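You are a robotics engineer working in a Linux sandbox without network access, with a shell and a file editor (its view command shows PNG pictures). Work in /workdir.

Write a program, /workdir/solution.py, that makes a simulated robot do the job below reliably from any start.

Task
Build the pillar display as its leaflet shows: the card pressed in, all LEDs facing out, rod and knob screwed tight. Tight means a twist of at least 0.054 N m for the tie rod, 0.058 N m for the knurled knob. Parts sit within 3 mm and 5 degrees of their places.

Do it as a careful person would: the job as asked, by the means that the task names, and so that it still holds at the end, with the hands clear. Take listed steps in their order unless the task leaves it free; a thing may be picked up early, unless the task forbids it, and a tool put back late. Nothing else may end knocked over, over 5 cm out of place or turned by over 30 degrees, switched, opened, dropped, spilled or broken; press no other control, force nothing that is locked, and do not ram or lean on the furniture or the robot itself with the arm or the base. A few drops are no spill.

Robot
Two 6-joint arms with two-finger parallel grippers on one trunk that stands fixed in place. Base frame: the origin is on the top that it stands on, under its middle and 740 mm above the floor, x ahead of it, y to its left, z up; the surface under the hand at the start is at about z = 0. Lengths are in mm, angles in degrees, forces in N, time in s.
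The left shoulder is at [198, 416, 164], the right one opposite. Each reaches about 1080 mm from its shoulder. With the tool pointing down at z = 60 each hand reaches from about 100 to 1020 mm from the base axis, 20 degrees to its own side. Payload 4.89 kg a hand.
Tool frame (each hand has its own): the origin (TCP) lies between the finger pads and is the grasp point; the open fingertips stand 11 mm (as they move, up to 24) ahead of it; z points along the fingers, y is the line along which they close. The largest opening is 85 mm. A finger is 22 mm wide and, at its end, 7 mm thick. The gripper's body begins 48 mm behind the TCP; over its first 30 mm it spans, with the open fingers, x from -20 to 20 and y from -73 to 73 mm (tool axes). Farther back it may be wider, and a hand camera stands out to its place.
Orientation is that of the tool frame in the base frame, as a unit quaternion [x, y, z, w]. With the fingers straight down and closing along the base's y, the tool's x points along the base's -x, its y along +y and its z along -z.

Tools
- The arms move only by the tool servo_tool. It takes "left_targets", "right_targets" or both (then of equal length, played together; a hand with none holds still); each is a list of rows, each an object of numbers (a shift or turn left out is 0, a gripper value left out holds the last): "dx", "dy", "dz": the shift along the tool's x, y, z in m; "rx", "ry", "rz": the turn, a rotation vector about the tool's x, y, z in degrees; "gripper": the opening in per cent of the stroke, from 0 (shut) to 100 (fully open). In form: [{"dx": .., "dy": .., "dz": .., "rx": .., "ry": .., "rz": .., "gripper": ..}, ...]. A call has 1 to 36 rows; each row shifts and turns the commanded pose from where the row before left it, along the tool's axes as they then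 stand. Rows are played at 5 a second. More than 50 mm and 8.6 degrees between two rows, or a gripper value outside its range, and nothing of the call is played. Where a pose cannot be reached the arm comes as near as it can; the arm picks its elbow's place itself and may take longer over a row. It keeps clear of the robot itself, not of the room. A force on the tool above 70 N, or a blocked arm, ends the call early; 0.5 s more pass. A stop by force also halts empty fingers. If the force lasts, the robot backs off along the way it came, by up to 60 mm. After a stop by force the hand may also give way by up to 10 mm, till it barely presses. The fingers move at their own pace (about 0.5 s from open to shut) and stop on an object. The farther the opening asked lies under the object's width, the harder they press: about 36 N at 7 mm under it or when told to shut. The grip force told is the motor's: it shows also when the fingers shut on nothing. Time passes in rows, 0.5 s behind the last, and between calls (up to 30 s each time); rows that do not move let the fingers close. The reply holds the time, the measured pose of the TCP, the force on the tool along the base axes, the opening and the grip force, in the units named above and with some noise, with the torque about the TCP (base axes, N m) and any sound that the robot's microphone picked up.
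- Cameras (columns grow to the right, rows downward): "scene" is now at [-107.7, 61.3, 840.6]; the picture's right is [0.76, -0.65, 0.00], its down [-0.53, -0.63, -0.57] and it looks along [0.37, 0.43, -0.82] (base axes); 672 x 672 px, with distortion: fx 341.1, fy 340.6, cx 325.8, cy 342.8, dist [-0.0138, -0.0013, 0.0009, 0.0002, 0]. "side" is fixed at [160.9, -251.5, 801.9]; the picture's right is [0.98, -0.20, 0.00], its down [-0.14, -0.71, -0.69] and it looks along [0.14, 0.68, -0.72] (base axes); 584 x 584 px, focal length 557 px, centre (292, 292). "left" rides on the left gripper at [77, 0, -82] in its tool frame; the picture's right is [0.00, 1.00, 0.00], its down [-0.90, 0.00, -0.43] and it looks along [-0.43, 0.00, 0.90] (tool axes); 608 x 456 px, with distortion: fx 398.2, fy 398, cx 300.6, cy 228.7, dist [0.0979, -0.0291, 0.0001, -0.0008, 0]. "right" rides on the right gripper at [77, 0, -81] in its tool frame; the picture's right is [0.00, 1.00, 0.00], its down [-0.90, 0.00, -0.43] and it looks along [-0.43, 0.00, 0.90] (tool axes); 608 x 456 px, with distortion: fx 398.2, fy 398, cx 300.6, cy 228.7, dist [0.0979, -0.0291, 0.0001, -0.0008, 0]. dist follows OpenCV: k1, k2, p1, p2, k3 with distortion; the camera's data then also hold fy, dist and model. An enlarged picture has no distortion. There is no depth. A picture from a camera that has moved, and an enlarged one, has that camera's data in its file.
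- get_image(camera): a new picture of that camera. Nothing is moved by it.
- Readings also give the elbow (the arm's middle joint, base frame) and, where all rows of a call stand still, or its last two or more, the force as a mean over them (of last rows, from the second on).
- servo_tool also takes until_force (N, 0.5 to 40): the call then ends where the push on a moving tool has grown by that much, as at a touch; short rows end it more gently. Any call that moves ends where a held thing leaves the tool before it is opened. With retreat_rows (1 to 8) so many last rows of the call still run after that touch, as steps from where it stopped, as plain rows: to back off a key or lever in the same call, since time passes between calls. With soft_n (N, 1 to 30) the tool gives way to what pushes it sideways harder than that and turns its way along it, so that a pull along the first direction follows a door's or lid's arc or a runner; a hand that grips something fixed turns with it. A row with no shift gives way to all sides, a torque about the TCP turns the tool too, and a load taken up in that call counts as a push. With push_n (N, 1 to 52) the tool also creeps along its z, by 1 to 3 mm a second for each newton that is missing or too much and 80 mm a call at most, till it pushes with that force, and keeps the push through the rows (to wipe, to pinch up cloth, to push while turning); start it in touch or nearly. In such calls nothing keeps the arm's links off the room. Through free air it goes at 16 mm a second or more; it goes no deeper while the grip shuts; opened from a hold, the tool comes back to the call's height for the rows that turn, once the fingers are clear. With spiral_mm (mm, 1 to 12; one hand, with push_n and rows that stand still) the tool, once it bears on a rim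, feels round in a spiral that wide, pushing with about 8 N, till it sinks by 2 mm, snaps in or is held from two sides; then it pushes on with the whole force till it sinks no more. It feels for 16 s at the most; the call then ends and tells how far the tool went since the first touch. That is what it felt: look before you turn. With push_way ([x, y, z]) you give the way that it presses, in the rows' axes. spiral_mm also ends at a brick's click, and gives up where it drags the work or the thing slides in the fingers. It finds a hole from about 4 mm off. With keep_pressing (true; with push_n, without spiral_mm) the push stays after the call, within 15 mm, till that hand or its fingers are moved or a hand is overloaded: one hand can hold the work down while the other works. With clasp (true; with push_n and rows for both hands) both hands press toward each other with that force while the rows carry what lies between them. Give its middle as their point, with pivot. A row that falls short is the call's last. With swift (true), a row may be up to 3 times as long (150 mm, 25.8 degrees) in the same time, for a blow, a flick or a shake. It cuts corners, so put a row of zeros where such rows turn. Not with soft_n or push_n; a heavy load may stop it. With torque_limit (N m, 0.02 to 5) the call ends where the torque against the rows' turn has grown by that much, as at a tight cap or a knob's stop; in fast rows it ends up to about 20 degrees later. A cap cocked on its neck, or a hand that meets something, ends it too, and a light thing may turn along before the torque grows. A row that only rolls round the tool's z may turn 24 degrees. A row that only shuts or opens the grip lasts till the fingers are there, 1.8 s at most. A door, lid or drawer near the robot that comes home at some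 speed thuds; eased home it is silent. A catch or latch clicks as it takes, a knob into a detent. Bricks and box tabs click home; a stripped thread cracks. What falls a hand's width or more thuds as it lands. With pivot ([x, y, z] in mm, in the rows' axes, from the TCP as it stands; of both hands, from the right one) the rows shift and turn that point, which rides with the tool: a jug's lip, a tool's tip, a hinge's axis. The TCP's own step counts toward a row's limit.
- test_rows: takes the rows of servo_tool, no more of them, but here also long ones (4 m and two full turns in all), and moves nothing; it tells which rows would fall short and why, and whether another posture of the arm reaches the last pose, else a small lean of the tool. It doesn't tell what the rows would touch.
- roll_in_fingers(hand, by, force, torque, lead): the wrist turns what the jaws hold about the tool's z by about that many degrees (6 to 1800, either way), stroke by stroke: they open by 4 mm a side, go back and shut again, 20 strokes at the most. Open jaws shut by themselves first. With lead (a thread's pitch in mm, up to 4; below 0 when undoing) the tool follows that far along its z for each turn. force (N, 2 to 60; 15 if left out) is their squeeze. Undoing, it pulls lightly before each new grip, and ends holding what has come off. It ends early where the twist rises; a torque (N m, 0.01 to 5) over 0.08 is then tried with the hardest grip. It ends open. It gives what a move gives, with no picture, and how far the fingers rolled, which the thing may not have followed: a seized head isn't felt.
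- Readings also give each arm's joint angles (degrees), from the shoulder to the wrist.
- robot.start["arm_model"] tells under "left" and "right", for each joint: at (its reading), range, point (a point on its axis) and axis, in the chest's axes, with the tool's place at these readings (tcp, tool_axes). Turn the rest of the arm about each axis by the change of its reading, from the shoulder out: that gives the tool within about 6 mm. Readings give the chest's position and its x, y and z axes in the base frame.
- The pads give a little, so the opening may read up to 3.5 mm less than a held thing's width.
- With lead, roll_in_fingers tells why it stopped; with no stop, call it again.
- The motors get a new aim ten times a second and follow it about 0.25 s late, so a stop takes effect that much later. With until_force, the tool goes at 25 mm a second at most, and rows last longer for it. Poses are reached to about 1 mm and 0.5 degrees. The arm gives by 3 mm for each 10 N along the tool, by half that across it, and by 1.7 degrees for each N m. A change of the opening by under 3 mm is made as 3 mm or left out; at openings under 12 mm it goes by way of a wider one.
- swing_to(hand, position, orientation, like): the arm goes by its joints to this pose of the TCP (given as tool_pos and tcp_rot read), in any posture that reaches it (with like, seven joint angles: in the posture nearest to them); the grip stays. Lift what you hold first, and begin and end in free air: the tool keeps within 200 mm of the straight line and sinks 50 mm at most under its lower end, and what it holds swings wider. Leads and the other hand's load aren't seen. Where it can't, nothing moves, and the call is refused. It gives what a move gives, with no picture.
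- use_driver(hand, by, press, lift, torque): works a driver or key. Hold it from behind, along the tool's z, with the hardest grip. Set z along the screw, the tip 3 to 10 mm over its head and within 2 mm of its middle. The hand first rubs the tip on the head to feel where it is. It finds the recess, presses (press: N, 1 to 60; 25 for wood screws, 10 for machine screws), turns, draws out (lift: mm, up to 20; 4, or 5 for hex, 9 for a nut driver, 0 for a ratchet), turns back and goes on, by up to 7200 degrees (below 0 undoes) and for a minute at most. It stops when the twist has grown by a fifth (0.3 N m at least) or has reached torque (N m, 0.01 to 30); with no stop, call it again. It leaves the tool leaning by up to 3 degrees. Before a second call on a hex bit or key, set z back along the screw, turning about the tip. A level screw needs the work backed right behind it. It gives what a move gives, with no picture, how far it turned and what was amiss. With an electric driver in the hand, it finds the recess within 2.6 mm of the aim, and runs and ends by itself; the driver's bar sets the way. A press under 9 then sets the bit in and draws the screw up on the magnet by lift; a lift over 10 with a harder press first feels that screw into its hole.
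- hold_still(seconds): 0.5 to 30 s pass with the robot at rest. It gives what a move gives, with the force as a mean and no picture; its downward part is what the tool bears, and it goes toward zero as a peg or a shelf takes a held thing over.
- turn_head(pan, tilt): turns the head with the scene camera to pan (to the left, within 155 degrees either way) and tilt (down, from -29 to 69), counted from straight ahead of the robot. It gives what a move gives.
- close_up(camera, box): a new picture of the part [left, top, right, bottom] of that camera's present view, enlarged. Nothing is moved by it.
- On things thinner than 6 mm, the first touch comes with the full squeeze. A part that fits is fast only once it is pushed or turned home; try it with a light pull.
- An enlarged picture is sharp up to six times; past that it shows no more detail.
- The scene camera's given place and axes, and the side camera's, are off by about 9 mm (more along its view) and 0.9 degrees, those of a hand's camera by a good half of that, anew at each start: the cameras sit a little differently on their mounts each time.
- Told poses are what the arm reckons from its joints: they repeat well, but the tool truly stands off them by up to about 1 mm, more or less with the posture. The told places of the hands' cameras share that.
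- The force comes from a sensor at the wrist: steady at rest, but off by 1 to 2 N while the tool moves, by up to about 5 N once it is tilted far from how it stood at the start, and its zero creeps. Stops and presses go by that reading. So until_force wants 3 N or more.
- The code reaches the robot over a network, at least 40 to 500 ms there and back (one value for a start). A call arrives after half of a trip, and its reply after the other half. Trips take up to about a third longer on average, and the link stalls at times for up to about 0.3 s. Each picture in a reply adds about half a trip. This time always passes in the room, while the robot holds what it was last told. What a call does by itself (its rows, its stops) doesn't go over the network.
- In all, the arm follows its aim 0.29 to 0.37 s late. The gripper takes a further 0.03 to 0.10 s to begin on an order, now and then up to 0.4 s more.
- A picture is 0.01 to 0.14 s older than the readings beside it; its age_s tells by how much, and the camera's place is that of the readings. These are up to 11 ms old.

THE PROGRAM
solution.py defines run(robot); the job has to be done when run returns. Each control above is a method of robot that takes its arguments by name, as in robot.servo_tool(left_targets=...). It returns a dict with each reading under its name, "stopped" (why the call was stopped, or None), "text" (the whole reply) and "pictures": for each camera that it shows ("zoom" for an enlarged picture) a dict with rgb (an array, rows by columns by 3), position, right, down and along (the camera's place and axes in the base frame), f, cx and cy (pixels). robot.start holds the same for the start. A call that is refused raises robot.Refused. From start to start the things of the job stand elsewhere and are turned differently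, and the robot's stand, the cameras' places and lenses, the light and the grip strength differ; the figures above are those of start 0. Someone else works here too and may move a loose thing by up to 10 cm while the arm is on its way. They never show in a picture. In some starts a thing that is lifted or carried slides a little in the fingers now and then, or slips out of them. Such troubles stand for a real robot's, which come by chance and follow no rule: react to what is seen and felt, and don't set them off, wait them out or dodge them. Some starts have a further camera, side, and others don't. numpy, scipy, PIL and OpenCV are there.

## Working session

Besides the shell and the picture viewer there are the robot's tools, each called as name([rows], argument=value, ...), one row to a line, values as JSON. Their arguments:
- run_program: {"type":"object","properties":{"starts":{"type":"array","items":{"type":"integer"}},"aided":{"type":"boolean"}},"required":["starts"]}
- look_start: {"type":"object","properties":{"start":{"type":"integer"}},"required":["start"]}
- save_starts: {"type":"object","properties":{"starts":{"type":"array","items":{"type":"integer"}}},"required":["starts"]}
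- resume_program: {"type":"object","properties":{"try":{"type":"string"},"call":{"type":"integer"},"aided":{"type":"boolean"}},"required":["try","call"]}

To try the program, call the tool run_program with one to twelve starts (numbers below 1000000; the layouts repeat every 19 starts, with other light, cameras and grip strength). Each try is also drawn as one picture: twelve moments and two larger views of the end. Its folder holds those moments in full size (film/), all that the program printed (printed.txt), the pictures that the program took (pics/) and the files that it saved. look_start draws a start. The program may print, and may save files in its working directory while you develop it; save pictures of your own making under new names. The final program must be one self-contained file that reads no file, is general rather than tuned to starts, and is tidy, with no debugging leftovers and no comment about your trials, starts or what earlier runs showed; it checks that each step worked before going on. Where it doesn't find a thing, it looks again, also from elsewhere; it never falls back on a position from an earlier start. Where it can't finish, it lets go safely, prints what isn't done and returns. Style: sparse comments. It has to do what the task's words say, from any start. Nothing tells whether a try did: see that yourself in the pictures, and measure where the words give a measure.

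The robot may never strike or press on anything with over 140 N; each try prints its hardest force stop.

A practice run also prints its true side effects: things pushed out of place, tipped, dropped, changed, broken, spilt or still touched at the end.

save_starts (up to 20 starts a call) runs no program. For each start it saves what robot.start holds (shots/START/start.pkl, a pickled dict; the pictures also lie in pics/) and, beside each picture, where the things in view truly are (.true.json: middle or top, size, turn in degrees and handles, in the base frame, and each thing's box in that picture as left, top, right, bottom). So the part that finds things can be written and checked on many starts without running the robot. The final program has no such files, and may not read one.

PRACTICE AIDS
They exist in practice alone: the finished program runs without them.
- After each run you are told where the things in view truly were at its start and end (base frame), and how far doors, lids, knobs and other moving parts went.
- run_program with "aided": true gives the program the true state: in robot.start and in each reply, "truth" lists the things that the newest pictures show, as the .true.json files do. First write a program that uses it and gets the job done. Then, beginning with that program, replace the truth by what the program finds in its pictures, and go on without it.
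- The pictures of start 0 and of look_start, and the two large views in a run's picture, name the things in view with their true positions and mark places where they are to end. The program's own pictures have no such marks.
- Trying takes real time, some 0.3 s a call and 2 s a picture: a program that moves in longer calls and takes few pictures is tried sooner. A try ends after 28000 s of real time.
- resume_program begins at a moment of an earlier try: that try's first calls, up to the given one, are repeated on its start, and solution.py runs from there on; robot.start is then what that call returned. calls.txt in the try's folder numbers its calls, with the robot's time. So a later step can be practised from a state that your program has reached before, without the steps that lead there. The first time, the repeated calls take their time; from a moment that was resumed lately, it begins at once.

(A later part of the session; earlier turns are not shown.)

```bash
cd /workdir; python3 dev/chk.py 059 2>&1 | tail -60
```

```text
2676 far module [155. -180.] 0.63 0.63 0.62 #120
2702 near module 0.54 #121
2734 far module [471. -33.] 0.18 0.18 0.15 #122
2734 found module None True 0 [99.4 -10.9 19.7 -36.7 86.5 -52.9] 
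2734 trouble the module could not be taken where it lay
2763 far module [99. -11.] 0.63 0.63 0.63 #123
2788 near module 0.50 #124
2788 found module None True 0 [218.3 -33.9 20.2 -51.2 -76.5 35.5] 
2788 trouble the module could not be taken where it lay
2824 far module [218. -34.] 0.66 0.65 0.64 #125
2849 near module 0.53 #126
2877 far module [155. -180.] 0.61 0.61 0.61 #127
2902 near module 0.56 #128
2931 far module [448. -34.] 0.45 0.42 0.40 #129
2958 near module 0.55 #130
2958 found module None True 0 [218.1 -34.1 20.3 -51.3 -76.4 35.6] 
2958 trouble the module could not be taken where it lay
2988 far module [218. -34.] 0.66 0.64 0.64 #131
3015 near module 0.51 #132
3041 far module [155. -180.] 0.63 0.63 0.63 #133
3067 near module 0.56 #134
3095 far module [448. -34.] 0.45 0.42 0.42 #135
3122 near module 0.52 #136
3122 found module None True 0 [218.3 -34.0 20.0 -51.3 -76.3 35.7] 
3122 trouble the module could not be taken where it lay
3150 far module [218. -34.] 0.63 0.63 0.62 #137
3177 near module 0.55 #138
3203 far module [155. -180.] 0.60 0.59 0.59 #139
3227 near module 0.54 #140
3254 far module [448. -34.] 0.43 0.42 0.40 #141
3281 near module 0.52 #142
3281 found module None True 0 [218.2 -34.1 20.3 -51.5 -76.4 35.8] 
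3281 trouble the module could not be taken where it lay
3310 far module [218. -34.] 0.64 0.64 0.64 #143
3336 near module 0.52 #144
3363 far module [155. -180.] 0.61 0.61 0.60 #145
3388 near module 0.60 #146
3417 far module [448. -34.] 0.39 0.36 0.27 #147
3445 near module 0.52 #148
3474 far module [333. 165.] 0.39 0.18 0.18 #149
3501 near module 0.53 #150
3525 far module [103. 165.] 0.56 0.55 0.39 #151
3550 near module 0.50 #152
3581 far module [-12. -34.] 0.59 0.59 0.58 #153
3606 near module 0.55 #154
3606 found module None True 0 [99.8 -10.8 19.2 -36.7 86.1 -53.3] 
3606 trouble the module could not be taken where it lay
3638 far module [100. -11.] 0.64 0.63 0.63 #155
3662 near module 0.48 #156
3688 far module [155. -181.] 0.58 0.57 0.57 #157
3712 near module 0.42 #158
3739 far module [219. 65.] 0.59 0.58 0.40 #159
3765 near module 0.51 #160
3791 far module [330. -11.] 0.52 0.52 0.52 #161
3819 near module 0.51 #162
3841 far module [-15. 188.] 0.47 0.14 0.13 #163
3866 near module 0.56 #164
3866 found module None True 0 [218.1 -34.1 20.2 -51.4 -76.4 35.6] 
3866 STOP out of time
rolls [900, 900, 203, 1] locates 0 hops 6 end 3866 STOP out of time
```

```bash
cd /workdir; ls runs | tail -12; wc -l src/*.py; cat dev/inject.py
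```

```text
057_start144
057_start145
058_start145
058_start146
058_start147
058_start148
058_start149
058_start150
059_start1009
059_start1011
059_start1013
059_start1021
   266 src/a_shapes.py
   233 src/b_arm.py
   340 src/c_plan.py
   208 src/d_view.py
   184 src/e_find.py
   415 src/ee_stray.py
   308 src/f_rig.py
   398 src/g_sight.py
   503 src/h_job.py
  2855 total
import copy,traceback
PLAN=dict(drop=0.1,slide=0.05,kinds=dict(card=6,rod=2,module=6,cap=0,knob=2),mover=0.0)
def run(robot):
    job=Job(robot); start_notes(job); rig=job.rig
    rng=np.random.default_rng(int(abs(robot.start['right_tool_pos'][1])*10+robot.start['pictures']['scene']['rgb'].sum()%1000))
    S=dict(mode=None,done=set(),stage='')
    take,move,aim,insert=job.take,rig.move,job.aim,job.insert
    def drop(arm):
        S['mode']=None; note('INJECT drop',arm.held.kind,np.round(arm.T[:3,3]))
        rig.servo(arm,[{'gripper':min((arm.opening+4)/0.852,100)},{},{},{},{},{}]); rig.servo(arm,[{'gripper':0}])
        raise Dropped('injected')
    def take2(o):
        part,arm,kind=o.part,o.arm,o.part.kind; S['stage']='take'; S['mode']=None
        fresh=id(part) not in S['done']; u=rng.random(); w0=(PLAN['kinds'] or {}).get(kind,1)
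        if fresh and u<PLAN['slide'] and kind not in('cap','knob'):
            G=o.grasp; s=rng.uniform(0.15,1)*{'card':15,'rod':42,'post':27,'module':24}[kind]
            aside=apply(G.G,(0,0,PAD))[0]; w=rng.uniform(-1,1)*s/12
            fake=copy.copy(G); fake.G=shift(z=s)@G.G@shift(z=PAD)@turn(y=w)@shift(z=-PAD)
            if kind=='module':
                P=apply(shift(z=s)@G.G,(0,0,PAD)); w=-math.copysign(rng.uniform(0.1,0.4)*s,aside); fake.G=shift(*P)@turn(y=-w)@shift(*-P)@shift(z=s)@G.G
            if kind=='rod' and s>26: fake.width=6
            o.grasp=fake
            try: r=take(o)
            finally: o.grasp=G
            S['done'].add(id(part)); part.local=part.local@fake.G@inv(G.G); note('INJECT slide',kind,f'{s:.0f} {w:.1f}'); return r
        r=take(o); S['done'].add(id(part))
        if fresh and rng.random()<PLAN['drop']*w0: S['mode']=rng.choice(['travel'])
        if S['mode']=='lift' : move(arm,shift(*rng.uniform(-4,4,2),rng.uniform(-15,5))@arm.aim); drop(arm)
        return r
    def move2(arm,poses,*a,**k):
        P=np.array(poses).reshape(-1,4,4)
        if S['mode']=='travel' and arm.held and len(P)>4 and norm(P[-1,:2,3]-arm.T[:2,3])>60:
            move(arm,P[:rng.integers(len(P)//4+1,len(P)*3//4+1)],*a,**k); drop(arm)
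        return move(arm,poses,*a,**k)
    def insert2(o):
        if S['mode']: drop(o.arm)
        return insert(o)
    look=job.sight.look
    def look2(arms,thing,*a,**k):
        if thing not in job.sight.unchecked and (thing.kind,) not in S['done'] and rng.random()<PLAN['mover']:
            S['done'].add((thing.kind,)); d=rng.uniform(25,100)*turn(z=rng.uniform(0,360))[:2,0]; w=rng.uniform(-25,25)
            thing.local=shift(*d)@thing.local@turn(z=w); note('INJECT mover',thing.kind,d.round(),round(w))
        return look(arms,thing,*a,**k)
    job.sight.look=look2
    step=job.step
    def step2():
        if rig.reply['time_s']>3800: raise Hopeless('out of time')
        step()
    job.step=step2
    job.take,rig.move,job.insert=take2,move2,insert2
    try: job.build(); print('built')
    except Trouble as t: print('Stopped',t,job.todo); note('STOP',t)
    except Exception: print(traceback.format_exc()[-900:]); note('CRASH')
    job.withdraw()
    import resource; print('MB',resource.getrusage(resource.RUSAGE_SELF).ru_maxrss//1024,'cpu',round(time.process_time()))
```

```bash
cd /workdir; grep -v " spot \| cal \| orient \| eye " runs/059_start1011/log.txt | tail -70 | cut -c1-170
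```

```text
1792 over module [0. 0.] [ -0.31  -0.06 126.17   0.11   0.06   0.06]
1802 touch module True [ 0.23 -0.32  0.27  0.11  0.06  0.06] [ 0.4 -1.3 -0.7] 
1802 there base n=163 s=0.84 [-0.11 -0.01 -0.23  0.14  0.23  0.07] #136
1805 seated module  n=57 s=0.66 [-0.63  0.61  0.43 -0.02 -0.14  0.21] #137
1805 choose cap left 0.4 base [  0.   0. 148.] 34 0
1826 look cap 0.84 n=170 s=0.88 [-0.89  0.15 -0.38  0.    0.   -0.02] #138
1831 pin cap 0.00 [ 0.16  0.02  0.36  0.07 -0.01  0.  ]  n=158 s=0.87 [ 0.16  0.02  0.36  0.07 -0.01  0.  ] #139
1837 seize cap False 33.8 [-0.2  -0.24  0.4  -0.11 -0.25  0.  ] [0.05 0.14 2.71]
1839 hand cap 1 [ 0.16  0.46  0.08 -0.02 -0.12 -0.1 ]  n=143 s=0.00 [0. 0. 0. 0. 0. 0.] #140
1845 look base 0.75 n=345 s=0.74 [-0.15 -0.49 -0.85  0.    0.    0.14] #141
1845 hand cap 1 [-0.03  0.11 -0.08  0.24  0.06 -0.03]  n=143 s=0.00 [0. 0. 0. 0. 0. 0.] #142
1851 over cap [0. 0.] [ 0.82 -0.1  40.24  0.12 -0.1   0.03]
1855 touch cap True [ 0.45 -0.39  0.34  0.16  0.06  0.03] [-0.7 -0.7  1.9] 
1855 there base n=90 s=0.78 [ 0.14 -0.21  1.13 -0.05 -0.04 -0.09] #143
1858 seated cap  n=137 s=0.90 [ 0.41 -0.55  0.41  0.12  0.09 -0.03] #144
1858 choose knob left 3.3 base [  0.   0. 174.] 28 0
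1865 look knob 0.88 n=128 s=0.91 [0.64 0.47 0.   0.   0.   0.  ] #145
1870 pin knob 0.00 [-0.01  0.45  0.16  0.86  0.2   0.  ]  n=142 s=0.90 [-0.01  0.45  0.16  0.86  0.2   0.  ] #146
1875 seize knob False 28.1 [-0.32 -0.26 -0.16  0.2  -0.02  0.08] [-0.02 -0.38  1.29]
1878 hand knob 1 [ 0.   -0.   -0.16 -0.    0.   -0.  ]  n=100 s=0.00 [0. 0. 0. 0. 0. 0.] #147
1882 INJECT drop knob [334.  61. 245.]
1885 dropped knob [334.35  60.49 218.7 ]
1889 trouble injected
1931 far knob [334.  60.] 0.26 0.25 0.25 #148
1950 near knob 0.32  #149
1950 found knob None True 0 [494.16 250.26  41.8   84.57 -34.56 -34.87] 
1950 trouble the knob could not be taken where it lay
1973 far knob [494. 250.] 0.35 0.34 0.31 #150
1991 near knob 0.38  #151
1991 found knob None True 0 [497.07 261.69  42.66  80.96 -47.18 -47.02] 
1991 trouble the knob could not be taken where it lay
2015 follow rack 0.57 [-2.72 -2.04  0.    0.    0.   -0.08]
2015 far knob [497. 262.] 0.37 0.34 0.31 #152
2033 near knob 0.35  #153
2059 far knob [178.  -4.] 0.26 0.25 0.21 #154
2087 near knob 0.35  #155
2087 found knob None True 0 [-118.34  227.66   14.2    84.35  -35.13  -35.47] 
2087 choose knob left 19.2 None [209.  54.   0.] 28 25
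2100 trouble the left arm has no free path
2100 choose knob left 22.2 None [209.  54.   0.] 28 55
2116 pin2 knob 0.29 [ 0.25  0.37  0.03 -0.16 -0.21  0.  ]  n=153 s=0.17 [-0.3   0.16 -0.14  0.    0.    0.  ] #156
2116 trouble the knob is not where it was seen
2150 far knob [-118.  228.] 0.37 0.35 0.32 #157
2172 near knob 0.30  #158
2172 found knob None True 0 [-106.39    7.6    14.48    0.16 -128.62 -125.78] 
2172 trouble the knob could not be taken where it lay
2224 far knob [-106.    8.] 0.33 0.30 0.26 #159
2258 near knob 0.28  #160
2258 found knob None True 0 [-133.49 -181.15   12.49   90.59   -0.16   -0.16] 
2258 choose knob right 42.7 None [209.  62.  14.] 28 90
2274 pin2 knob 0.23 [ 0.04 -0.49  0.08 -0.51  0.09 -0.  ]  n=150 s=0.33 [-0.4  -0.4   0.27  0.    0.    0.  ] #161
2280 seize knob False 0.0 [-0.48  0.09 -0.17  0.16 -0.08  0.03] [-0.07 -1.08 -0.2 ]
2284 trouble the fingers missed the knob
2300 far knob [-134. -181.] 0.27 0.24 0.21 #162
2317 near knob 0.05  #163
2338 far knob [178.  -4.] 0.28 0.27 0.21 #164
2378 near knob 0.32  #165
2378 found knob None True 0 [-225.35  125.54   13.81   52.36   90.79   90.75] 
2378 choose knob right 12.4 None [209.  54.   0.] 28 35
2378 trouble the right arm has no free path
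2378 choose knob right 15.9 None [209.  54.   0.] 28 45
2378 trouble the right arm has no free path
2378 choose knob right 18.8 None [209.  54.   0.] 28 45
2378 trouble the right arm has no free path
2378 choose knob right 20.4 None [209.  54.   0.] 28 35
2378 trouble the right arm has no free path
2378 choose knob right 23.9 None [209.  54.   0.] 28 45
2378 trouble the right arm has no free path
2378 choose knob right 26.8 None [209.  54.   0.] 28 45
2378 STOP the right arm has no free path
```

```bash
cd /workdir; cat src/h_job.py
```

```text
# ---------------------------------------------------------------- the job

TIGHT = 0.08  # N m
NAMES = {'card': 'card', 'rod': 'tie rod', 'post': 'corner post', 'module': 'LED module', 'cap': 'cap', 'knob': 'knob'}


class Slid(Trouble):
    """The held part has slid so far that it has to be taken anew."""


def hops(option):
    """Offsets to try in turn when a part does not go in."""
    if option.parent is None:
        return [(0, 0)]
    if option.grasp.edgewise:
        return [(0, y * (1.4 if option.part.kind == 'card' else 3)) for y in (0, 1, -1, 2, -2, 3, -3, 4, -4)]
    if option.parent.kind == 'rack':
        return [(0, 0), (3, 0), (-3, 0), (6, 0), (-6, 0), (0, 3), (0, -3)]
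    if option.part.kind == 'module':
        return [(1.8 * x, 0) for x in (0, 1, -1, 2, -2, 3, -3)] + [(x, y) for x in (0, 1.8, -1.8) for y in (2.5, -2.5)]
    step = 1.3 if option.part.kind == 'knob' else 1.8
    mesh = [(step * (i + j / 2), step * 0.87 * j) for i in range(-2, 3) for j in range(-2, 3) if abs(i + j) <= 2]
    return sorted(mesh, key=lambda hop: math.hypot(hop[0], 1.2 * hop[1]))


class Job:
    def __init__(self, robot):
        self.rig = Rig(robot)
        self.world = self.rig.world
        self.planner = Planner(self.world)
        self.sight = Sight(self.rig, self.planner)
        self.base, self.rack = self.sight.kit['base'], self.sight.kit['rack']
        self.todo = list(ORDER)
        self.rack_moved, self.pushed, self.lost, self.card_home = np.zeros(2), [], None, False

    def clearance(self, part, grasp):
        """How far the hand draws back from a grasp to have its fingers well over the part."""
        return part.corners()[:, 2].max() - apply(part.T @ grasp.G, (0, 0, PAD))[2] + 40

    def seize(self, option):
        """Looks at a part and shuts the fingers on it."""
        part, arm, grasp = option.part, option.arm, option.grasp
        height = self.clearance(part, grasp)
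        self.sight.calibrate(arm)
        if not part.astray:
            self.rig.spread(arm, 85)
            self.sight.look([arm], part.parent or part, part.T @ grasp.G)
        self.rig.spread(arm, grasp.width + SPARE)
        self.rig.travel(arm, part.drawn(grasp.G, height))
        try:
            self.sight.pinpoint(arm, part)
            self.close_on(option, height)
        except Missing:
            if not part.astray:
                self.sight.look([arm], part.parent or part)
            raise

    def close_on(self, option, height):
        part, arm, grasp = option.part, option.arm, option.grasp
        self.rig.move(arm, [part.drawn(grasp.G, h) for h in (height, height - 24)], 15)
        blocked = self.rig.feel(arm, part.T @ grasp.G)
        if not blocked:
            self.rig.grip(arm, 0)
        note('seize', part.kind, blocked, arm.opening, untwist(inv(arm.T) @ part.T @ grasp.G), self.rig.force(arm))  # DBG
        if blocked or abs(arm.opening - grasp.width) > 2.5:
            self.world.shunned[arm].append(part.T @ grasp.G)
            self.rig.grip(arm, grasp.width + SPARE)
            self.rig.move(arm, part.drawn(grasp.G, height), 15)
            raise Missing(f'the fingers missed the {part.kind}')

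    def take(self, option):
        """Takes a part and lifts it; True if it had fallen into its seat and could be finished where it was."""
        part, arm, grasp = option.part, option.arm, option.grasp
        self.seize(option)
        if part.parent is self.rack and len(self.world.on(self.rack)) == 1 and norm(self.rack_moved) > 20:
            self.slide(option, self.rack, -self.rack_moved)
        pad, depth = shift(z=PAD), stroke_of(part, part.parent) + part.sunk
        off = untwist(inv(arm.T @ pad) @ part.T @ grasp.G @ pad) * (1, 0, 1, 0, 1, 0)
        lifted = [part.drawn(grasp.G, depth + HOVER)]
        entered = option.parent is self.base and misfit(part, raised(option.target, self.height(option))) < 3
        arm.unsure = part.leaning
        if not part.astray:
            part.home = part.parent, part.local
        part.attach(arm, arm.T @ pad @ twist(off) @ inv(grasp.G @ pad))
        part.views, part.sunk = [], 0
        arm.held, arm.gripped, arm.slid, self.rig.sounds = part, arm.opening, 0.0, ''
        if entered and self.height(option) < option.stroke + 1.5 and self.holds(option):
            return True
        if depth == 0:
            low = raised(arm.aim, 6)
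            aside = (self.rig.way_up(arm, low, 0) or [low])[0]
            lifted = [low, aside, raised(aside, HOVER - 6)]
        self.rig.move(arm, lifted, 10)
        return False

    def slide(self, option, thing, offset):
        """Drags a thing by what is in the fingers, easing its weight so that it does not jam."""
        arm, before = option.arm, option.arm.T
        start = raised(arm.aim, 3)
        self.rig.move(arm, start, pressing=True)
        self.rig.feel(arm, shift(*offset * (1 + 3 / norm(offset))) @ start, 35)
        self.rig.move(arm, shift(*(arm.T - before)[:2, 3]) @ before)
        moved = (arm.T - before)[:2, 3]
        note('slide', thing.kind, offset, moved)  # DBG
        thing.local = shift(*moved) @ thing.local
        if thing is self.rack:
            self.rack_moved = self.rack_moved + moved

    def let_go(self, option):
        arm = option.arm
        self.rig.grip(arm, option.grasp.width + LOOSE)
        self.rig.move(arm, raised(arm.aim, self.clearance(option.part, option.grasp)), 15)

    def drag(self, thing, offset):
        """Takes hold of the base or the rack and slides it; False if there is no way to."""
        option = self.planner.drag(thing, offset)
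        if option:
            self.seize(option)
            self.slide(option, thing, offset)
            self.let_go(option)
            self.sight.look([option.arm], thing, option.arm.T)
        return bool(option)

    def make_room(self):
        """Slides the rack and the base away from a shoulder where they stand too near it."""
        for _ in range(3):
            offsets = self.planner.make_room(self.base, self.rack, self.todo)
            note('room', *offsets)  # DBG
            if not np.any(offsets):
                return
            for thing, offset in zip((self.rack, self.base), offsets):
                if offset.any():
                    self.drag(thing, offset)

    def prepare(self):
        main = min(self.world.arms, key=lambda arm: norm(arm.foot - self.base.T[:3, 3]))
        self.sight.calibrate(main)
        for kind in ('rack', 'holder'):
            self.sight.look(self.world.arms, self.sight.kit[kind])
        self.sight.fence()
        self.make_room()

    def detour(self, part):
        """A first move for a part on the table that cannot go to the base as it is."""
        planner, spots = self.planner, self.sight.free_spots(part)
        if not part.astray:
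            return planner.relay(part, spots, lambda: planner.to_base(part, self.base))
        option = planner.rescue(part, self.base, spots)
        if option or part.kind == 'cap':
            return option
        return planner.relay(part, self.sight.free_spots(part, part.shape.height / 2),
                             lambda: planner.rescue(part, self.base, spots[:4]), lying(part))

    def nudge(self, part):
        """Pushes a stray part to where it can be taken; failing that, the rack away from it, or the part anywhere."""
        kept, others = part.local, []
        visited = [T for thing, T in self.sight.refuted + self.pushed if thing is part]
        for arm, T, offset, part.local in self.planner.pushes(part, visited):
            good, part.local = len(self.planner.all_picks(part)) > 5, kept
            if not good:
                others.append((arm, T, offset))
            elif self.push(part, arm, T, offset):
                return True
        return (any(self.drag(self.rack, offset) for offset in self.planner.away(self.rack, part))
                or any(self.push(part, *way) for way in others[:3]))

    def push(self, part, arm, T, offset):
        """Sets the shut fingers down behind a part and pushes it; False if they came down on something."""
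        self.pushed.append((part, shift(*offset) @ part.T))
        self.rig.grip(arm, 0)
        self.rig.travel(arm, raised(T, 40))
        self.rig.feel(arm, raised(T, -3), 5, 3, 5)
        start = raised(arm.T, 1.5)
        down = gap(start, T)[0] < 3
        if down:
            self.rig.move(arm, start)
            self.rig.feel(arm, shift(*offset) @ start, 7, 3)
            part.local = shift(*(arm.T - start)[:2, 3]) @ part.local
            self.rig.move(arm, shift(*-3 * unit(offset)) @ arm.aim)
        note('nudge', part.kind, offset, untwist(inv(T) @ start), (arm.T - start)[:3, 3], self.rig.force(arm))  # DBG
        self.rig.move(arm, raised(arm.aim, 40), 15)
        return down

    def choose(self, kind):
        loose = next((t for t in self.world.things if t.kind == kind and t.parent is None), None)
        option = self.planner.next_move(kind, self.base) or loose and self.detour(loose)
        if loose and (option is None and (loose.astray or not self.planner.all_picks(loose))
                      or loose.astray and self.sight.trust(loose, loose.T) < 0.65):
            self.nudge(loose)
            self.lose(loose)
            raise Trouble(f'the {kind} could not be taken where it lay')
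        if option is None:
            self.make_room()
            raise Trouble(f'no arm can bring the {kind} to the base')
        note('choose', kind, option.arm.name, f'{option.cost:.1f}', option.parent and option.parent.kind, np.round(option.seat[:3, 3]), option.grasp.width, f'{math.degrees(math.acos(min(1, -option.grasp.G[2, 2]))):.0f}')  # DBG
        return option

    def height(self, option):
        """How far the part is above its seat."""
        return option.part.T[2, 3] - option.target[2, 3]

    def check_grasp(self, option, limit):
        part, arm = option.part, option.arm
        self.sight.in_hand(arm)
        swing = gap(inv(part.local), option.grasp.G)[1] * (part.kind == 'cap')
        if option.parent is self.base and (arm.slid > limit or swing > 3.5):
            raise Slid(f'the {part.kind} has slid in the fingers')

    def aim(self, option):
        """Measures the seat and the held part from beside the seat, then goes over it."""
        part, arm = option.part, option.arm

        def over(height):
            return raised(option.target @ inv(part.local), option.stroke + HOVER + height)
        if option.parent is None:
            self.rig.travel(arm, over(0))
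        else:
            y = over(0)[:3, 1]
            poses = [((abs(a) + abs(b) + h) / 30, shift(*(a * unit(np.cross(UP, y)) + b * y)) @ over(h))
                     for a in (0, -40) for b in (22, -22, 50, -50) for h in (5, 35)]
            self.sight.look([arm], option.parent, over(0), poses)
        self.check_grasp(option, 5.5 if part.kind == 'card' else math.inf)
        self.rig.travel(arm, over(0))

    def insert(self, option):
        """Lowers the held part into its seat; if that fails, it is drawn straight out again unless it holds fast."""
        try:
            self.feel_in(option)
        except Trouble as trouble:
            out = raised(option.arm.aim, max(option.stroke - self.height(option), 0) + HOVER)
            if isinstance(trouble, Dropped) or not self.rig.feel(option.arm, out, 10):
                raise

    def feel_in(self, option):
        part, arm = option.part, option.arm
        height, heights, arm.unsure = option.stroke + 2, [], True
        swingable = part.kind == 'module' or part.kind == 'card' and option.parent is self.base
        spare = arm.slid * (option.parent is None)
        for k, hop in enumerate(hops(option)):
            goal = option.target @ shift(*hop) @ inv(part.local)
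            self.rig.feel(arm, raised(goal, height + 3))
            note('over', part.kind, np.round(hop, 1), untwist(inv(option.target @ shift(*hop)) @ part.T))  # DBG
            touched = self.rig.feel(arm, raised(goal, -8 - spare), 6, 3.5, 10 + spare)
            note('touch', part.kind, touched, untwist(inv(option.target) @ part.T), self.rig.force(arm), truth(part))  # DBG
            if not touched or k == 0 and option.parent and self.sight.has_moved(arm, option.parent):
                break
            heights.append(self.height(option))
            height = max(heights[-1], option.stroke)
            if self.holds(option):
                return
            if swingable and heights[-1] < heights[0] - 1.5:  # it is giving way in the fingers
                break
            option.rim = min(option.rim, self.height(option))
            self.rig.move(arm, raised(arm.aim, max(height - self.height(option), 0) + 3), 10)
        raise (Slid if arm.slid > 2.5 and k else Trouble)(f'the {part.kind} does not go in')

    def holds(self, option):
        """Finishes what the first touch began, and tells whether the part may be let go."""
        kind, height = option.part.kind, self.height(option)
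        if option.parent is self.base and kind == 'card':
            return self.press_card(option)
        if option.parent is self.base and kind in ('rod', 'knob'):
            return self.start_thread(option)
        if kind != 'cap' and 4 < height < min(option.stroke - 8, 30):
            self.rig.feel(option.arm, raised(option.arm.aim, -height - 8), 12, 3.5, 10)
            self.rig.move(option.arm, raised(option.arm.aim, 1.5))
            return True
        return height < (4 if option.parent else 12)

    def press_card(self, option):
        """Presses until the slot snaps; hard only once the slot has a hold of the card."""
        arm = option.arm
        if self.height(option) < 0.5 and 'snap' not in self.rig.sounds and not self.resists(arm, arm.T):
            return False
        if not self.snaps(arm, 15):
            entered = option.part.T
            if self.height(option) > max(option.rim - 1.2, 2) and not self.resists(arm, arm.T):
                return False
            if not self.snaps(arm, 24):
                if not self.resists(arm, arm.T):
                    raise Slid('the card has slid in the fingers')
                if option.grasp.edgewise:
                    return True
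                self.bear_on_shield(option, raised(entered, 0.7))
                if not (self.snaps(arm, 32) or self.snaps(arm, 40) or self.resists(arm, arm.T)):
                    raise Slid('the card does not hold')
        self.rig.feel(arm, raised(arm.aim, -8), 10, 2)
        note('card', f'{self.height(option):.1f}', self.rig.force(arm))  # DBG
        self.card_home = True
        return True

    def snaps(self, arm, force):
        """Presses straight down, allowing for the arm's greater give along the tool, unless a snap has been heard."""
        if 'snap' not in self.rig.sounds:
            give = 0.15 * force * (UP + arm.T[2, 2] * arm.T[:3, 2])
            self.rig.move(arm, shift(*-give - 7 * UP) @ arm.T, 2, until_force=force)
            note('card', force, f'{arm.held.T[2, 3] - 35.5:.1f}', self.rig.reply.get('heard'), self.rig.force(arm))  # DBG
        return 'snap' in self.rig.sounds

    def bear_on_shield(self, option, card):
        """Takes the card anew by its top, with the fingertips on the ledge of its shield, where they cannot slide."""
        arm = option.arm
        tips = apply(arm.T, lattice((-11, 11), (0,), (fingertip(2),)))
        tip = tips[tips[:, 2] < tips[:, 2].min() + 1].mean(0)
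        self.rig.grip(arm, option.grasp.width + LOOSE)
        with suppress(Trouble):
            self.rig.move(arm, shift(*apply(card, (0, 0, 52.7)) - tip) @ arm.T, 10)
        self.rig.grip(arm, 0)
        option.part.attach(arm, card)
        arm.gripped, arm.slid = arm.opening, SAG
        note('shield', arm.opening)  # DBG

    def resists(self, arm, T, force=1.5):
        """Whether the held part resists a light pull from the tool pose T."""
        self.rig.move(arm, T, pressing=True)
        rest = self.rig.force(arm)[2]
        self.rig.move(arm, raised(T, 2), pressing=True)
        note('pull', rest, rest - self.rig.force(arm)[2])  # DBG
        return rest - self.rig.force(arm)[2] > force

    def start_thread(self, option):
        """Gives the part half a turn and tries with a light pull whether the thread has taken."""
        arm, axis, start = option.arm, option.target, raised(option.arm.aim, -1)
        spare = max(math.degrees(arm.config(start)[5]) + 169, 0)
        poses = [axis @ turn(z=-a) @ inv(axis) @ start for a in FIRST_TURN if a <= spare]
        self.rig.move(arm, poses, pressing=True)
        note('turned', f'{self.height(option):.1f}', self.rig.force(arm))  # DBG
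        taken = self.resists(arm, raised(poses[-1], 1), 2.3)
        self.rig.move(arm, raised(poses[-1], 0.8) if taken else [raised(T, 3) for T in poses[::-1]])
        return taken

    def tighten(self, option):
        """Turns a part whose thread has taken until the twist stops it twice at the same place."""
        arm, stops, turned = option.arm, 0, 0.0
        self.rig.grip(arm, option.grasp.width + LOOSE)
        centre = apply(option.target @ option.grasp.G, (0, 0, option.stroke * -0.6))
        centred = np.r_[arm.config(shift(*centre) @ DOWN)[:5], arm.config(arm.T)[5]]
        self.rig.move(arm, curve(arm, [arm.config(arm.aim), centred]))
        while stops < 2 and turned < 4000:
            reply = self.rig.read(self.rig.robot.roll_in_fingers(hand=arm.name, by=900, lead=1.0, torque=TIGHT))
            arm.aim, rolled = arm.T, abs(float(reply.get('fingers rolled', 900)))
            note('roll', reply['stopped'], rolled, arm.T[:3, 3], reply.get('heard'), arm.config(arm.T)[5])  # DBG
            stops = 0 if not reply['stopped'] else stops + 1 if rolled < 12 else 1
            turned += max(rolled, 45)
        return stops == 2

    def release(self, option):
        """Lets go of a part that is down in its place, and checks that it stays there."""
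        part, arm, fitted = option.part, option.arm, option.parent is self.base
        arm.held = None
        part.attach(option.parent, option.target)
        if fitted and part.kind in ('rod', 'knob'):
            good = self.tighten(option)
            self.let_go(option)
        else:
            self.let_go(option)
            good = self.card_home if fitted and part.kind == 'card' else self.sight.seated(arm, part)
        if not good or not fitted and part.kind not in TOPS and (part.parent is None or part.kind == 'card'):
            self.lose(part, doubt=not good)
        elif fitted:
            self.todo.remove(part.kind)

    def refuge(self, option, at_home):
        """Where the held part can be put for a new grasp: where it came from, or on the bare table."""
        part, (parent, seat), places = option.part, option.part.home, []
        stands = [([np.eye(4)], 0)] * (part.kind not in ('card', 'rod'))
        for rests, length in stands + [(lying(part), part.shape.height / 2)] * (part.kind != 'cap'):
            spots = self.sight.free_spots(part, length)
            places += [(None, table_seats(some, rests)) for some in (spots[:6], spots[6:]) if some]
        places.insert(0 if at_home and parent else len(places), (parent, [seat @ turn(z=a) for a in TURNS[part.kind]]))
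        return next(filter(None, (self.planner.seating(part, option.arm, option.grasp, *p) for p in places)), option)

    def deliver(self, option):
        """Places the held part; after a failure it tries afresh, and in the end stands the part somewhere safe."""
        part, arm, grasp = option.part, option.arm, option.grasp
        at_home = itertools.cycle((True, False, False))
        for attempt in range(8):
            try:
                if attempt == 0 and part.upright:
                    self.check_grasp(option, 7 if part.shape.height < 100 else 14)
                self.aim(option)
                self.insert(option)
                return option
            except Trouble as trouble:
                if isinstance(trouble, Dropped):
                    raise
                print(f'Trying again: {trouble}.')
                note('trouble', trouble)  # DBG
                onward = attempt < 3 and option.parent is self.base and not isinstance(trouble, Slid)
            onward = onward and self.planner.seating(part, arm, grasp, *self.planner.open_seats(part, self.base))
            option = onward or self.refuge(option, next(at_home))
        raise Trouble(f'the {part.kind} cannot be set down')

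    def lose(self, part, doubt=True):
        """Strikes a part off what is known, so that it is looked for next."""
        part.attach(None, part.T)
        self.sight.refuted += [(part, part.T)] * doubt
        self.world.things.remove(part)
        self.lost = part

    def open_seats(self, part):
        return [self.base.T @ seat for seat in self.planner.open_seats(part, self.base)[1]]

    def recover(self):
        """Finds the lost part; it may be in a seat, in its holder or anywhere around."""
        part, (parent, local) = self.lost, self.lost.home or (None, self.lost.local)
        home, last = local if parent is None else parent.T @ local, part.T[:2, 3]
        places = [last]
        for place in [home[:2, 3], self.base.T[:2, 3]] + [last + 230 * turn(z=a)[:2, 0] for a in range(0, 360, 60)]:
            places += [place] if norm(places - place).min() > 130 else []
        likely = [home, part.T, level(part.T)] + self.open_seats(part)[::len(TURNS[part.kind])]
        part.local, part.views = self.sight.search(part, places, likely)
        if part.kind in ('post', 'module') and part.T[2, 2] < -0.3:
            part.local = part.T @ end_for_end(part)
        if part.kind == 'card' and part.T[:3, 0] @ home[:3, 0] < 0:
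            part.local = part.T @ turn(z=180)
        if part.shape.rounds:
            part.local = part.T @ turn(z=math.degrees(math.atan2(-part.T[2, 0], part.T[2, 1])))
        self.world.things.append(part)
        self.lost, part.home = None, (parent, local)
        seat = min(self.open_seats(part), key=lambda S: misfit(part, S))
        if misfit(part, seat) < 4 and part.kind in ('post', 'module', 'cap'):
            part.attach(self.base, seat)
            part.views = []
            self.todo.remove(part.kind)
        elif parent and min(misfit(part, parent.T @ local @ turn(z=a)) for a in range(0, 360, 90)) < 7:
            part.attach(parent, part.T)
        elif part.kind in TOPS and misfit(part, level(part.T)) < 3:
            part.local, part.views = level(part.T), []
        elif part.upright:
            under = [t for t in self.sight.standing() if box_distances(part.T[:3, 3], t.T, t.shape.boxes) < 45]
            part.sunk = max([stroke_of(part, t) for t in under] + [0])
        note('found', part.kind, part.parent and part.parent.kind, part.astray, part.sunk, untwist(part.T), truth(part))  # DBG

    def step(self):
        if self.lost:
            return self.recover()
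        option = self.choose(self.todo[0])
        part, arm = option.part, option.arm
        try:
            self.release(option if self.take(option) else self.deliver(option))
        except Dropped:
            note('dropped', part.kind, part.T[:3, 3])  # DBG
            arm.held = None
            self.lose(part)
            self.rig.grip(arm, option.grasp.width + LOOSE)
            self.rig.move(arm, raised(arm.aim, max(OVERHEAD - arm.T[2, 3], 40)), 15)
            raise
        except Missing:
            self.lose(part)
            raise

    def loosen(self):
        """Opens fingers that were left shut."""
        for arm in self.world.arms:
            if arm.shut and arm.held is None:
                self.rig.grip(arm, arm.opening + LOOSE)

    def persist(self, action, attempts=6):
        for attempt in range(attempts):
            try:
                return action()
            except Trouble as trouble:
                if attempt == attempts - 1 or isinstance(trouble, Hopeless) or any(arm.held for arm in self.world.arms):
                    raise
                print(f'Trying again: {trouble}.')
                note('trouble', trouble)  # DBG
                self.loosen()

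    def build(self):
        self.sight.survey()
        self.persist(self.prepare)
        for _ in range(5 * len(ORDER)):
            if not self.todo:
                return
            self.persist(self.step)
        raise Trouble('too many attempts have failed')

    def withdraw(self):
        """Lowers what is still held until it is borne, lets go and raises the hands."""
        for arm in self.world.arms:
            with suppress(Trouble):
                if arm.held:
                    self.rig.feel(arm, raised(arm.aim, -arm.held.corners()[:, 2].min() - 8), 5)
            arm.held = None
            with suppress(Trouble):
                self.loosen()
                if arm.T[2, 3] < OVERHEAD + 70:
                    self.rig.move(arm, raised(arm.aim, OVERHEAD + 70 - arm.T[2, 3]), 15)


def run(robot):
    job = Job(robot)
    start_notes(job)  # DBG
    try:
        job.build()
        print('The pillar display is built.')
    except Exception as trouble:
        note('STOP', __import__('traceback').format_exc())  # DBG
        print(f'Stopped: {trouble}. Not done:', ', '.join(NAMES[kind] for kind in job.todo))
    job.withdraw()
```

```bash
cd /workdir; grep -v " spot \| cal \| orient \| eye \| far \| near " runs/059_start1021/log.txt | awk '$1>1100' | cut -c1-190 | head -90
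```

```text
1107 found module None True 0 [187.88 -55.03  20.43 -66.23 -61.61  15.83] 
1144 nudge module [24.81 -3.04  0.  ] [-0.46 -0.38  0.54  0.03 -0.18  0.17] [ 9.6 -1.6  1.1] [-0.21 -1.23  3.14]
1145 trouble the module could not be taken where it lay
1196 found module None True 0 [ 92.05  14.9   19.89 -18.78  96.52 -70.96] 
1232 nudge module [24.9  -2.23 -0.  ] [-0.48 -1.15  0.47 -0.34 -0.08  0.27] [ 8.4 -0.8  1. ] [-0.34 -0.8   2.83]
1234 trouble the module could not be taken where it lay
1279 found module None True 0 [190.89 -54.51  20.08 -65.06 -62.61  17.45] 
1318 nudge module [19.15 16.07  0.  ] [ 0.15  0.98  0.91 -0.22  0.23  0.08] [1.8 0.9 0.2] [-1.12  1.14  0.22]
1319 trouble the module could not be taken where it lay
1364 found module None True 0 [197.01 -47.98  20.26 -60.94 -67.53  23.01] 
1400 nudge module [ 48.84 -10.71   0.  ] [ 0.14 -1.31  0.45  0.12 -0.    0.09] [21.6 -5.1  1.7] [-0.15 -2.46  3.17]
1401 trouble the module could not be taken where it lay
1451 found module None True 0 [197.6  -47.62  20.3  -60.91 -67.63  23.49] 
1488 nudge module [ 5.2  24.45  0.  ] [ 0.   -0.6   1.48 -0.22 -0.07  0.22] [ 2.6 12.  -0.3] [-1.8   1.24  0.29]
1490 trouble the module could not be taken where it lay
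1538 found module None True 0 [200.34 -24.77  20.19 -47.33 -79.77  40.67] 
1575 nudge module [24.59  4.52  0.  ] [-1.45 -0.4   1.22  0.05 -0.2  -0.04] [14.6  2.2 -0.2] [0.35 1.03 2.94]
1576 trouble the module could not be taken where it lay
1620 found module None True 0 [201.23 -25.19  20.11 -47.58 -79.5   40.18] 
1653 nudge module [14.39 20.44  0.  ] [-1.01 -0.52  1.35 -0.22 -0.11 -0.07] [ 2.6  3.8 -0.3] [-1.09  0.58  0.84]
1654 trouble the module could not be taken where it lay
1700 found module None True 0 [201.39 -25.27  19.85 -47.61 -79.47  40.4 ] 
1733 nudge module [45.33 21.11  0.  ] [-0.36  0.72  0.69  0.09  0.3   0.01] [14.   5.2  0.5] [-0.11 -0.05  3.54]
1735 trouble the module could not be taken where it lay
1778 found module None True 0 [207.22 -33.09  19.94 -52.04 -75.92  35.48] 
1811 nudge module [47.48 15.68  0.  ] [-1.26 -0.77  0.99 -0.03  0.15 -0.07] [6.4 2.2 0.7] [-0.42 -0.29  2.49]
1813 trouble the module could not be taken where it lay
1858 found module None True 0 [208.1  -33.41  20.28 -52.21 -75.74  35.26] 
1858 trouble the module could not be taken where it lay
1922 found module None True 0 [ 90.57  -8.3   19.8  -35.94  87.3  -53.48] 
1960 nudge module [24.97  1.3   0.  ] [-1.05  0.57  1.33 -0.02  0.31  0.05] [19.2  0.   1.4] [-1.4   2.42  0.38]
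1962 trouble the module could not be taken where it lay
2005 found module None True 0 [ 93.13  -9.14  19.34 -36.05  86.72 -53.57] 
2042 nudge module [49.92  2.81  0.  ] [-0.35 -0.61  0.41  0.14  0.04 -0.04] [22.3  0.   1.5] [ 0.7  -1.48  5.96]
2044 trouble the module could not be taken where it lay
2090 found module None True 0 [ 94.88  -9.29  19.81 -36.    87.01 -53.4 ] 
2124 nudge module [41.85 27.36  0.  ] [ 0.25 -1.07  1.27 -0.05 -0.06 -0.13] [ 2.7  1.4 -0.2] [-1.24  0.89  1.49]
2125 trouble the module could not be taken where it lay
2170 found module None True 0 [ 95.23 -10.34  19.27 -36.42  86.19 -53.15] 
2170 trouble the module could not be taken where it lay
2234 found module None True 0 [ 95.76 -10.33  20.   -36.77  87.   -52.63] 
2234 trouble the module could not be taken where it lay
2298 found module None True 0 [ 95.47 -10.42  19.23 -36.52  86.31 -53.12] 
2298 trouble the module could not be taken where it lay
2416 found module None True 0 [ 95.06 -10.2   19.79 -36.88  86.37 -53.18] 
2416 trouble the module could not be taken where it lay
2481 found module None True 0 [213.57 -33.35  20.16 -51.39 -76.39  35.88] 
2519 nudge module [24.94  1.76  0.  ] [-0.31 -0.88  0.81  0.08  0.13  0.07] [20.9  0.8  1.9] [-1.81  0.7   0.18]
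2521 trouble the module could not be taken where it lay
2568 found module None True 0 [215.84 -33.98  20.28 -51.5  -76.34  35.73] 
2602 nudge module [49.89  3.37  0.  ] [-0.31 -0.22  0.85 -0.09 -0.19 -0.06] [22.5  0.4  1.6] [ 0.71 -1.56  5.56]
2603 trouble the module could not be taken where it lay
2623 follow holder 0.90 [ 0.09  1.9  -0.63  0.    0.    0.05]
2734 follow cap 0.73 [ 2.44 -0.03 -0.01  0.    0.   -0.14]
2734 follow knob 0.84 [0.62 2.15 0.   0.   0.   0.  ]
2734 found module None True 0 [ 99.46 -10.91  19.7  -36.71  86.56 -52.93] 
2734 trouble the module could not be taken where it lay
2763 follow cap 0.90 [-3.02  0.83  0.06  0.    0.    0.31]
2763 follow knob 0.58 [-1.85 -1.92  0.    0.    0.    0.  ]
2788 found module None True 0 [218.3  -33.98  20.24 -51.29 -76.58  35.58] 
2788 trouble the module could not be taken where it lay
2877 follow knob 0.84 [ 2.09 -0.19  0.    0.    0.    0.  ]
2931 follow cap 0.92 [ 1.76 -1.23 -0.27  0.    0.    0.03]
2958 found module None True 0 [218.18 -34.18  20.3  -51.32 -76.45  35.66] 
2958 trouble the module could not be taken where it lay
2988 follow cap 0.95 [-1.52  1.23  0.59  0.    0.   -0.11]
3095 follow cap 0.92 [ 1.52 -1.5  -0.59  0.    0.    0.13]
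3122 found module None True 0 [218.35 -34.09  20.02 -51.35 -76.36  35.75] 
3122 trouble the module could not be taken where it lay
3150 follow cap 0.95 [-1.29  1.69  0.6   0.    0.   -0.11]
3254 follow cap 0.91 [ 1.27 -1.74 -0.61  0.    0.    0.1 ]
3281 found module None True 0 [218.21 -34.12  20.38 -51.53 -76.42  35.84] 
3281 trouble the module could not be taken where it lay
3310 follow cap 0.95 [-1.2   1.63  0.59  0.    0.   -0.08]
3417 follow cap 0.92 [ 0.95 -1.77 -0.62  0.    0.    0.17]
3474 follow holder 0.88 [-0.24 -1.81  1.15  0.    0.   -0.05]
3474 follow rack 0.88 [-2.   -1.41  0.05  0.    0.   -0.16]
3581 follow holder 0.85 [ 3.3   1.1  -0.99  0.    0.    0.06]
3581 follow rack 0.90 [ 2.77  0.59  0.32  0.    0.   -0.07]
3606 found module None True 0 [ 99.83 -10.85  19.2  -36.71  86.13 -53.31] 
3606 trouble the module could not be taken where it lay
3638 follow holder 0.93 [-2.1  -0.99  0.33  0.    0.   -0.05]
3638 follow cap 0.94 [-1.78  1.55  0.32  0.    0.   -0.18]
3638 follow knob 0.58 [-2.06 -0.01  0.    0.    0.    0.  ]
3688 follow knob 0.80 [ 2.25 -0.    0.    0.    0.    0.  ]
3739 follow cap 0.76 [ 2.94  1.26 -0.13  0.    0.    0.26]
3791 follow knob 0.63 [-2.17  1.49  0.    0.    0.    0.  ]
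3866 found module None True 0 [218.16 -34.19  20.21 -51.4  -76.46  35.64] 
3866 STOP out of time
```

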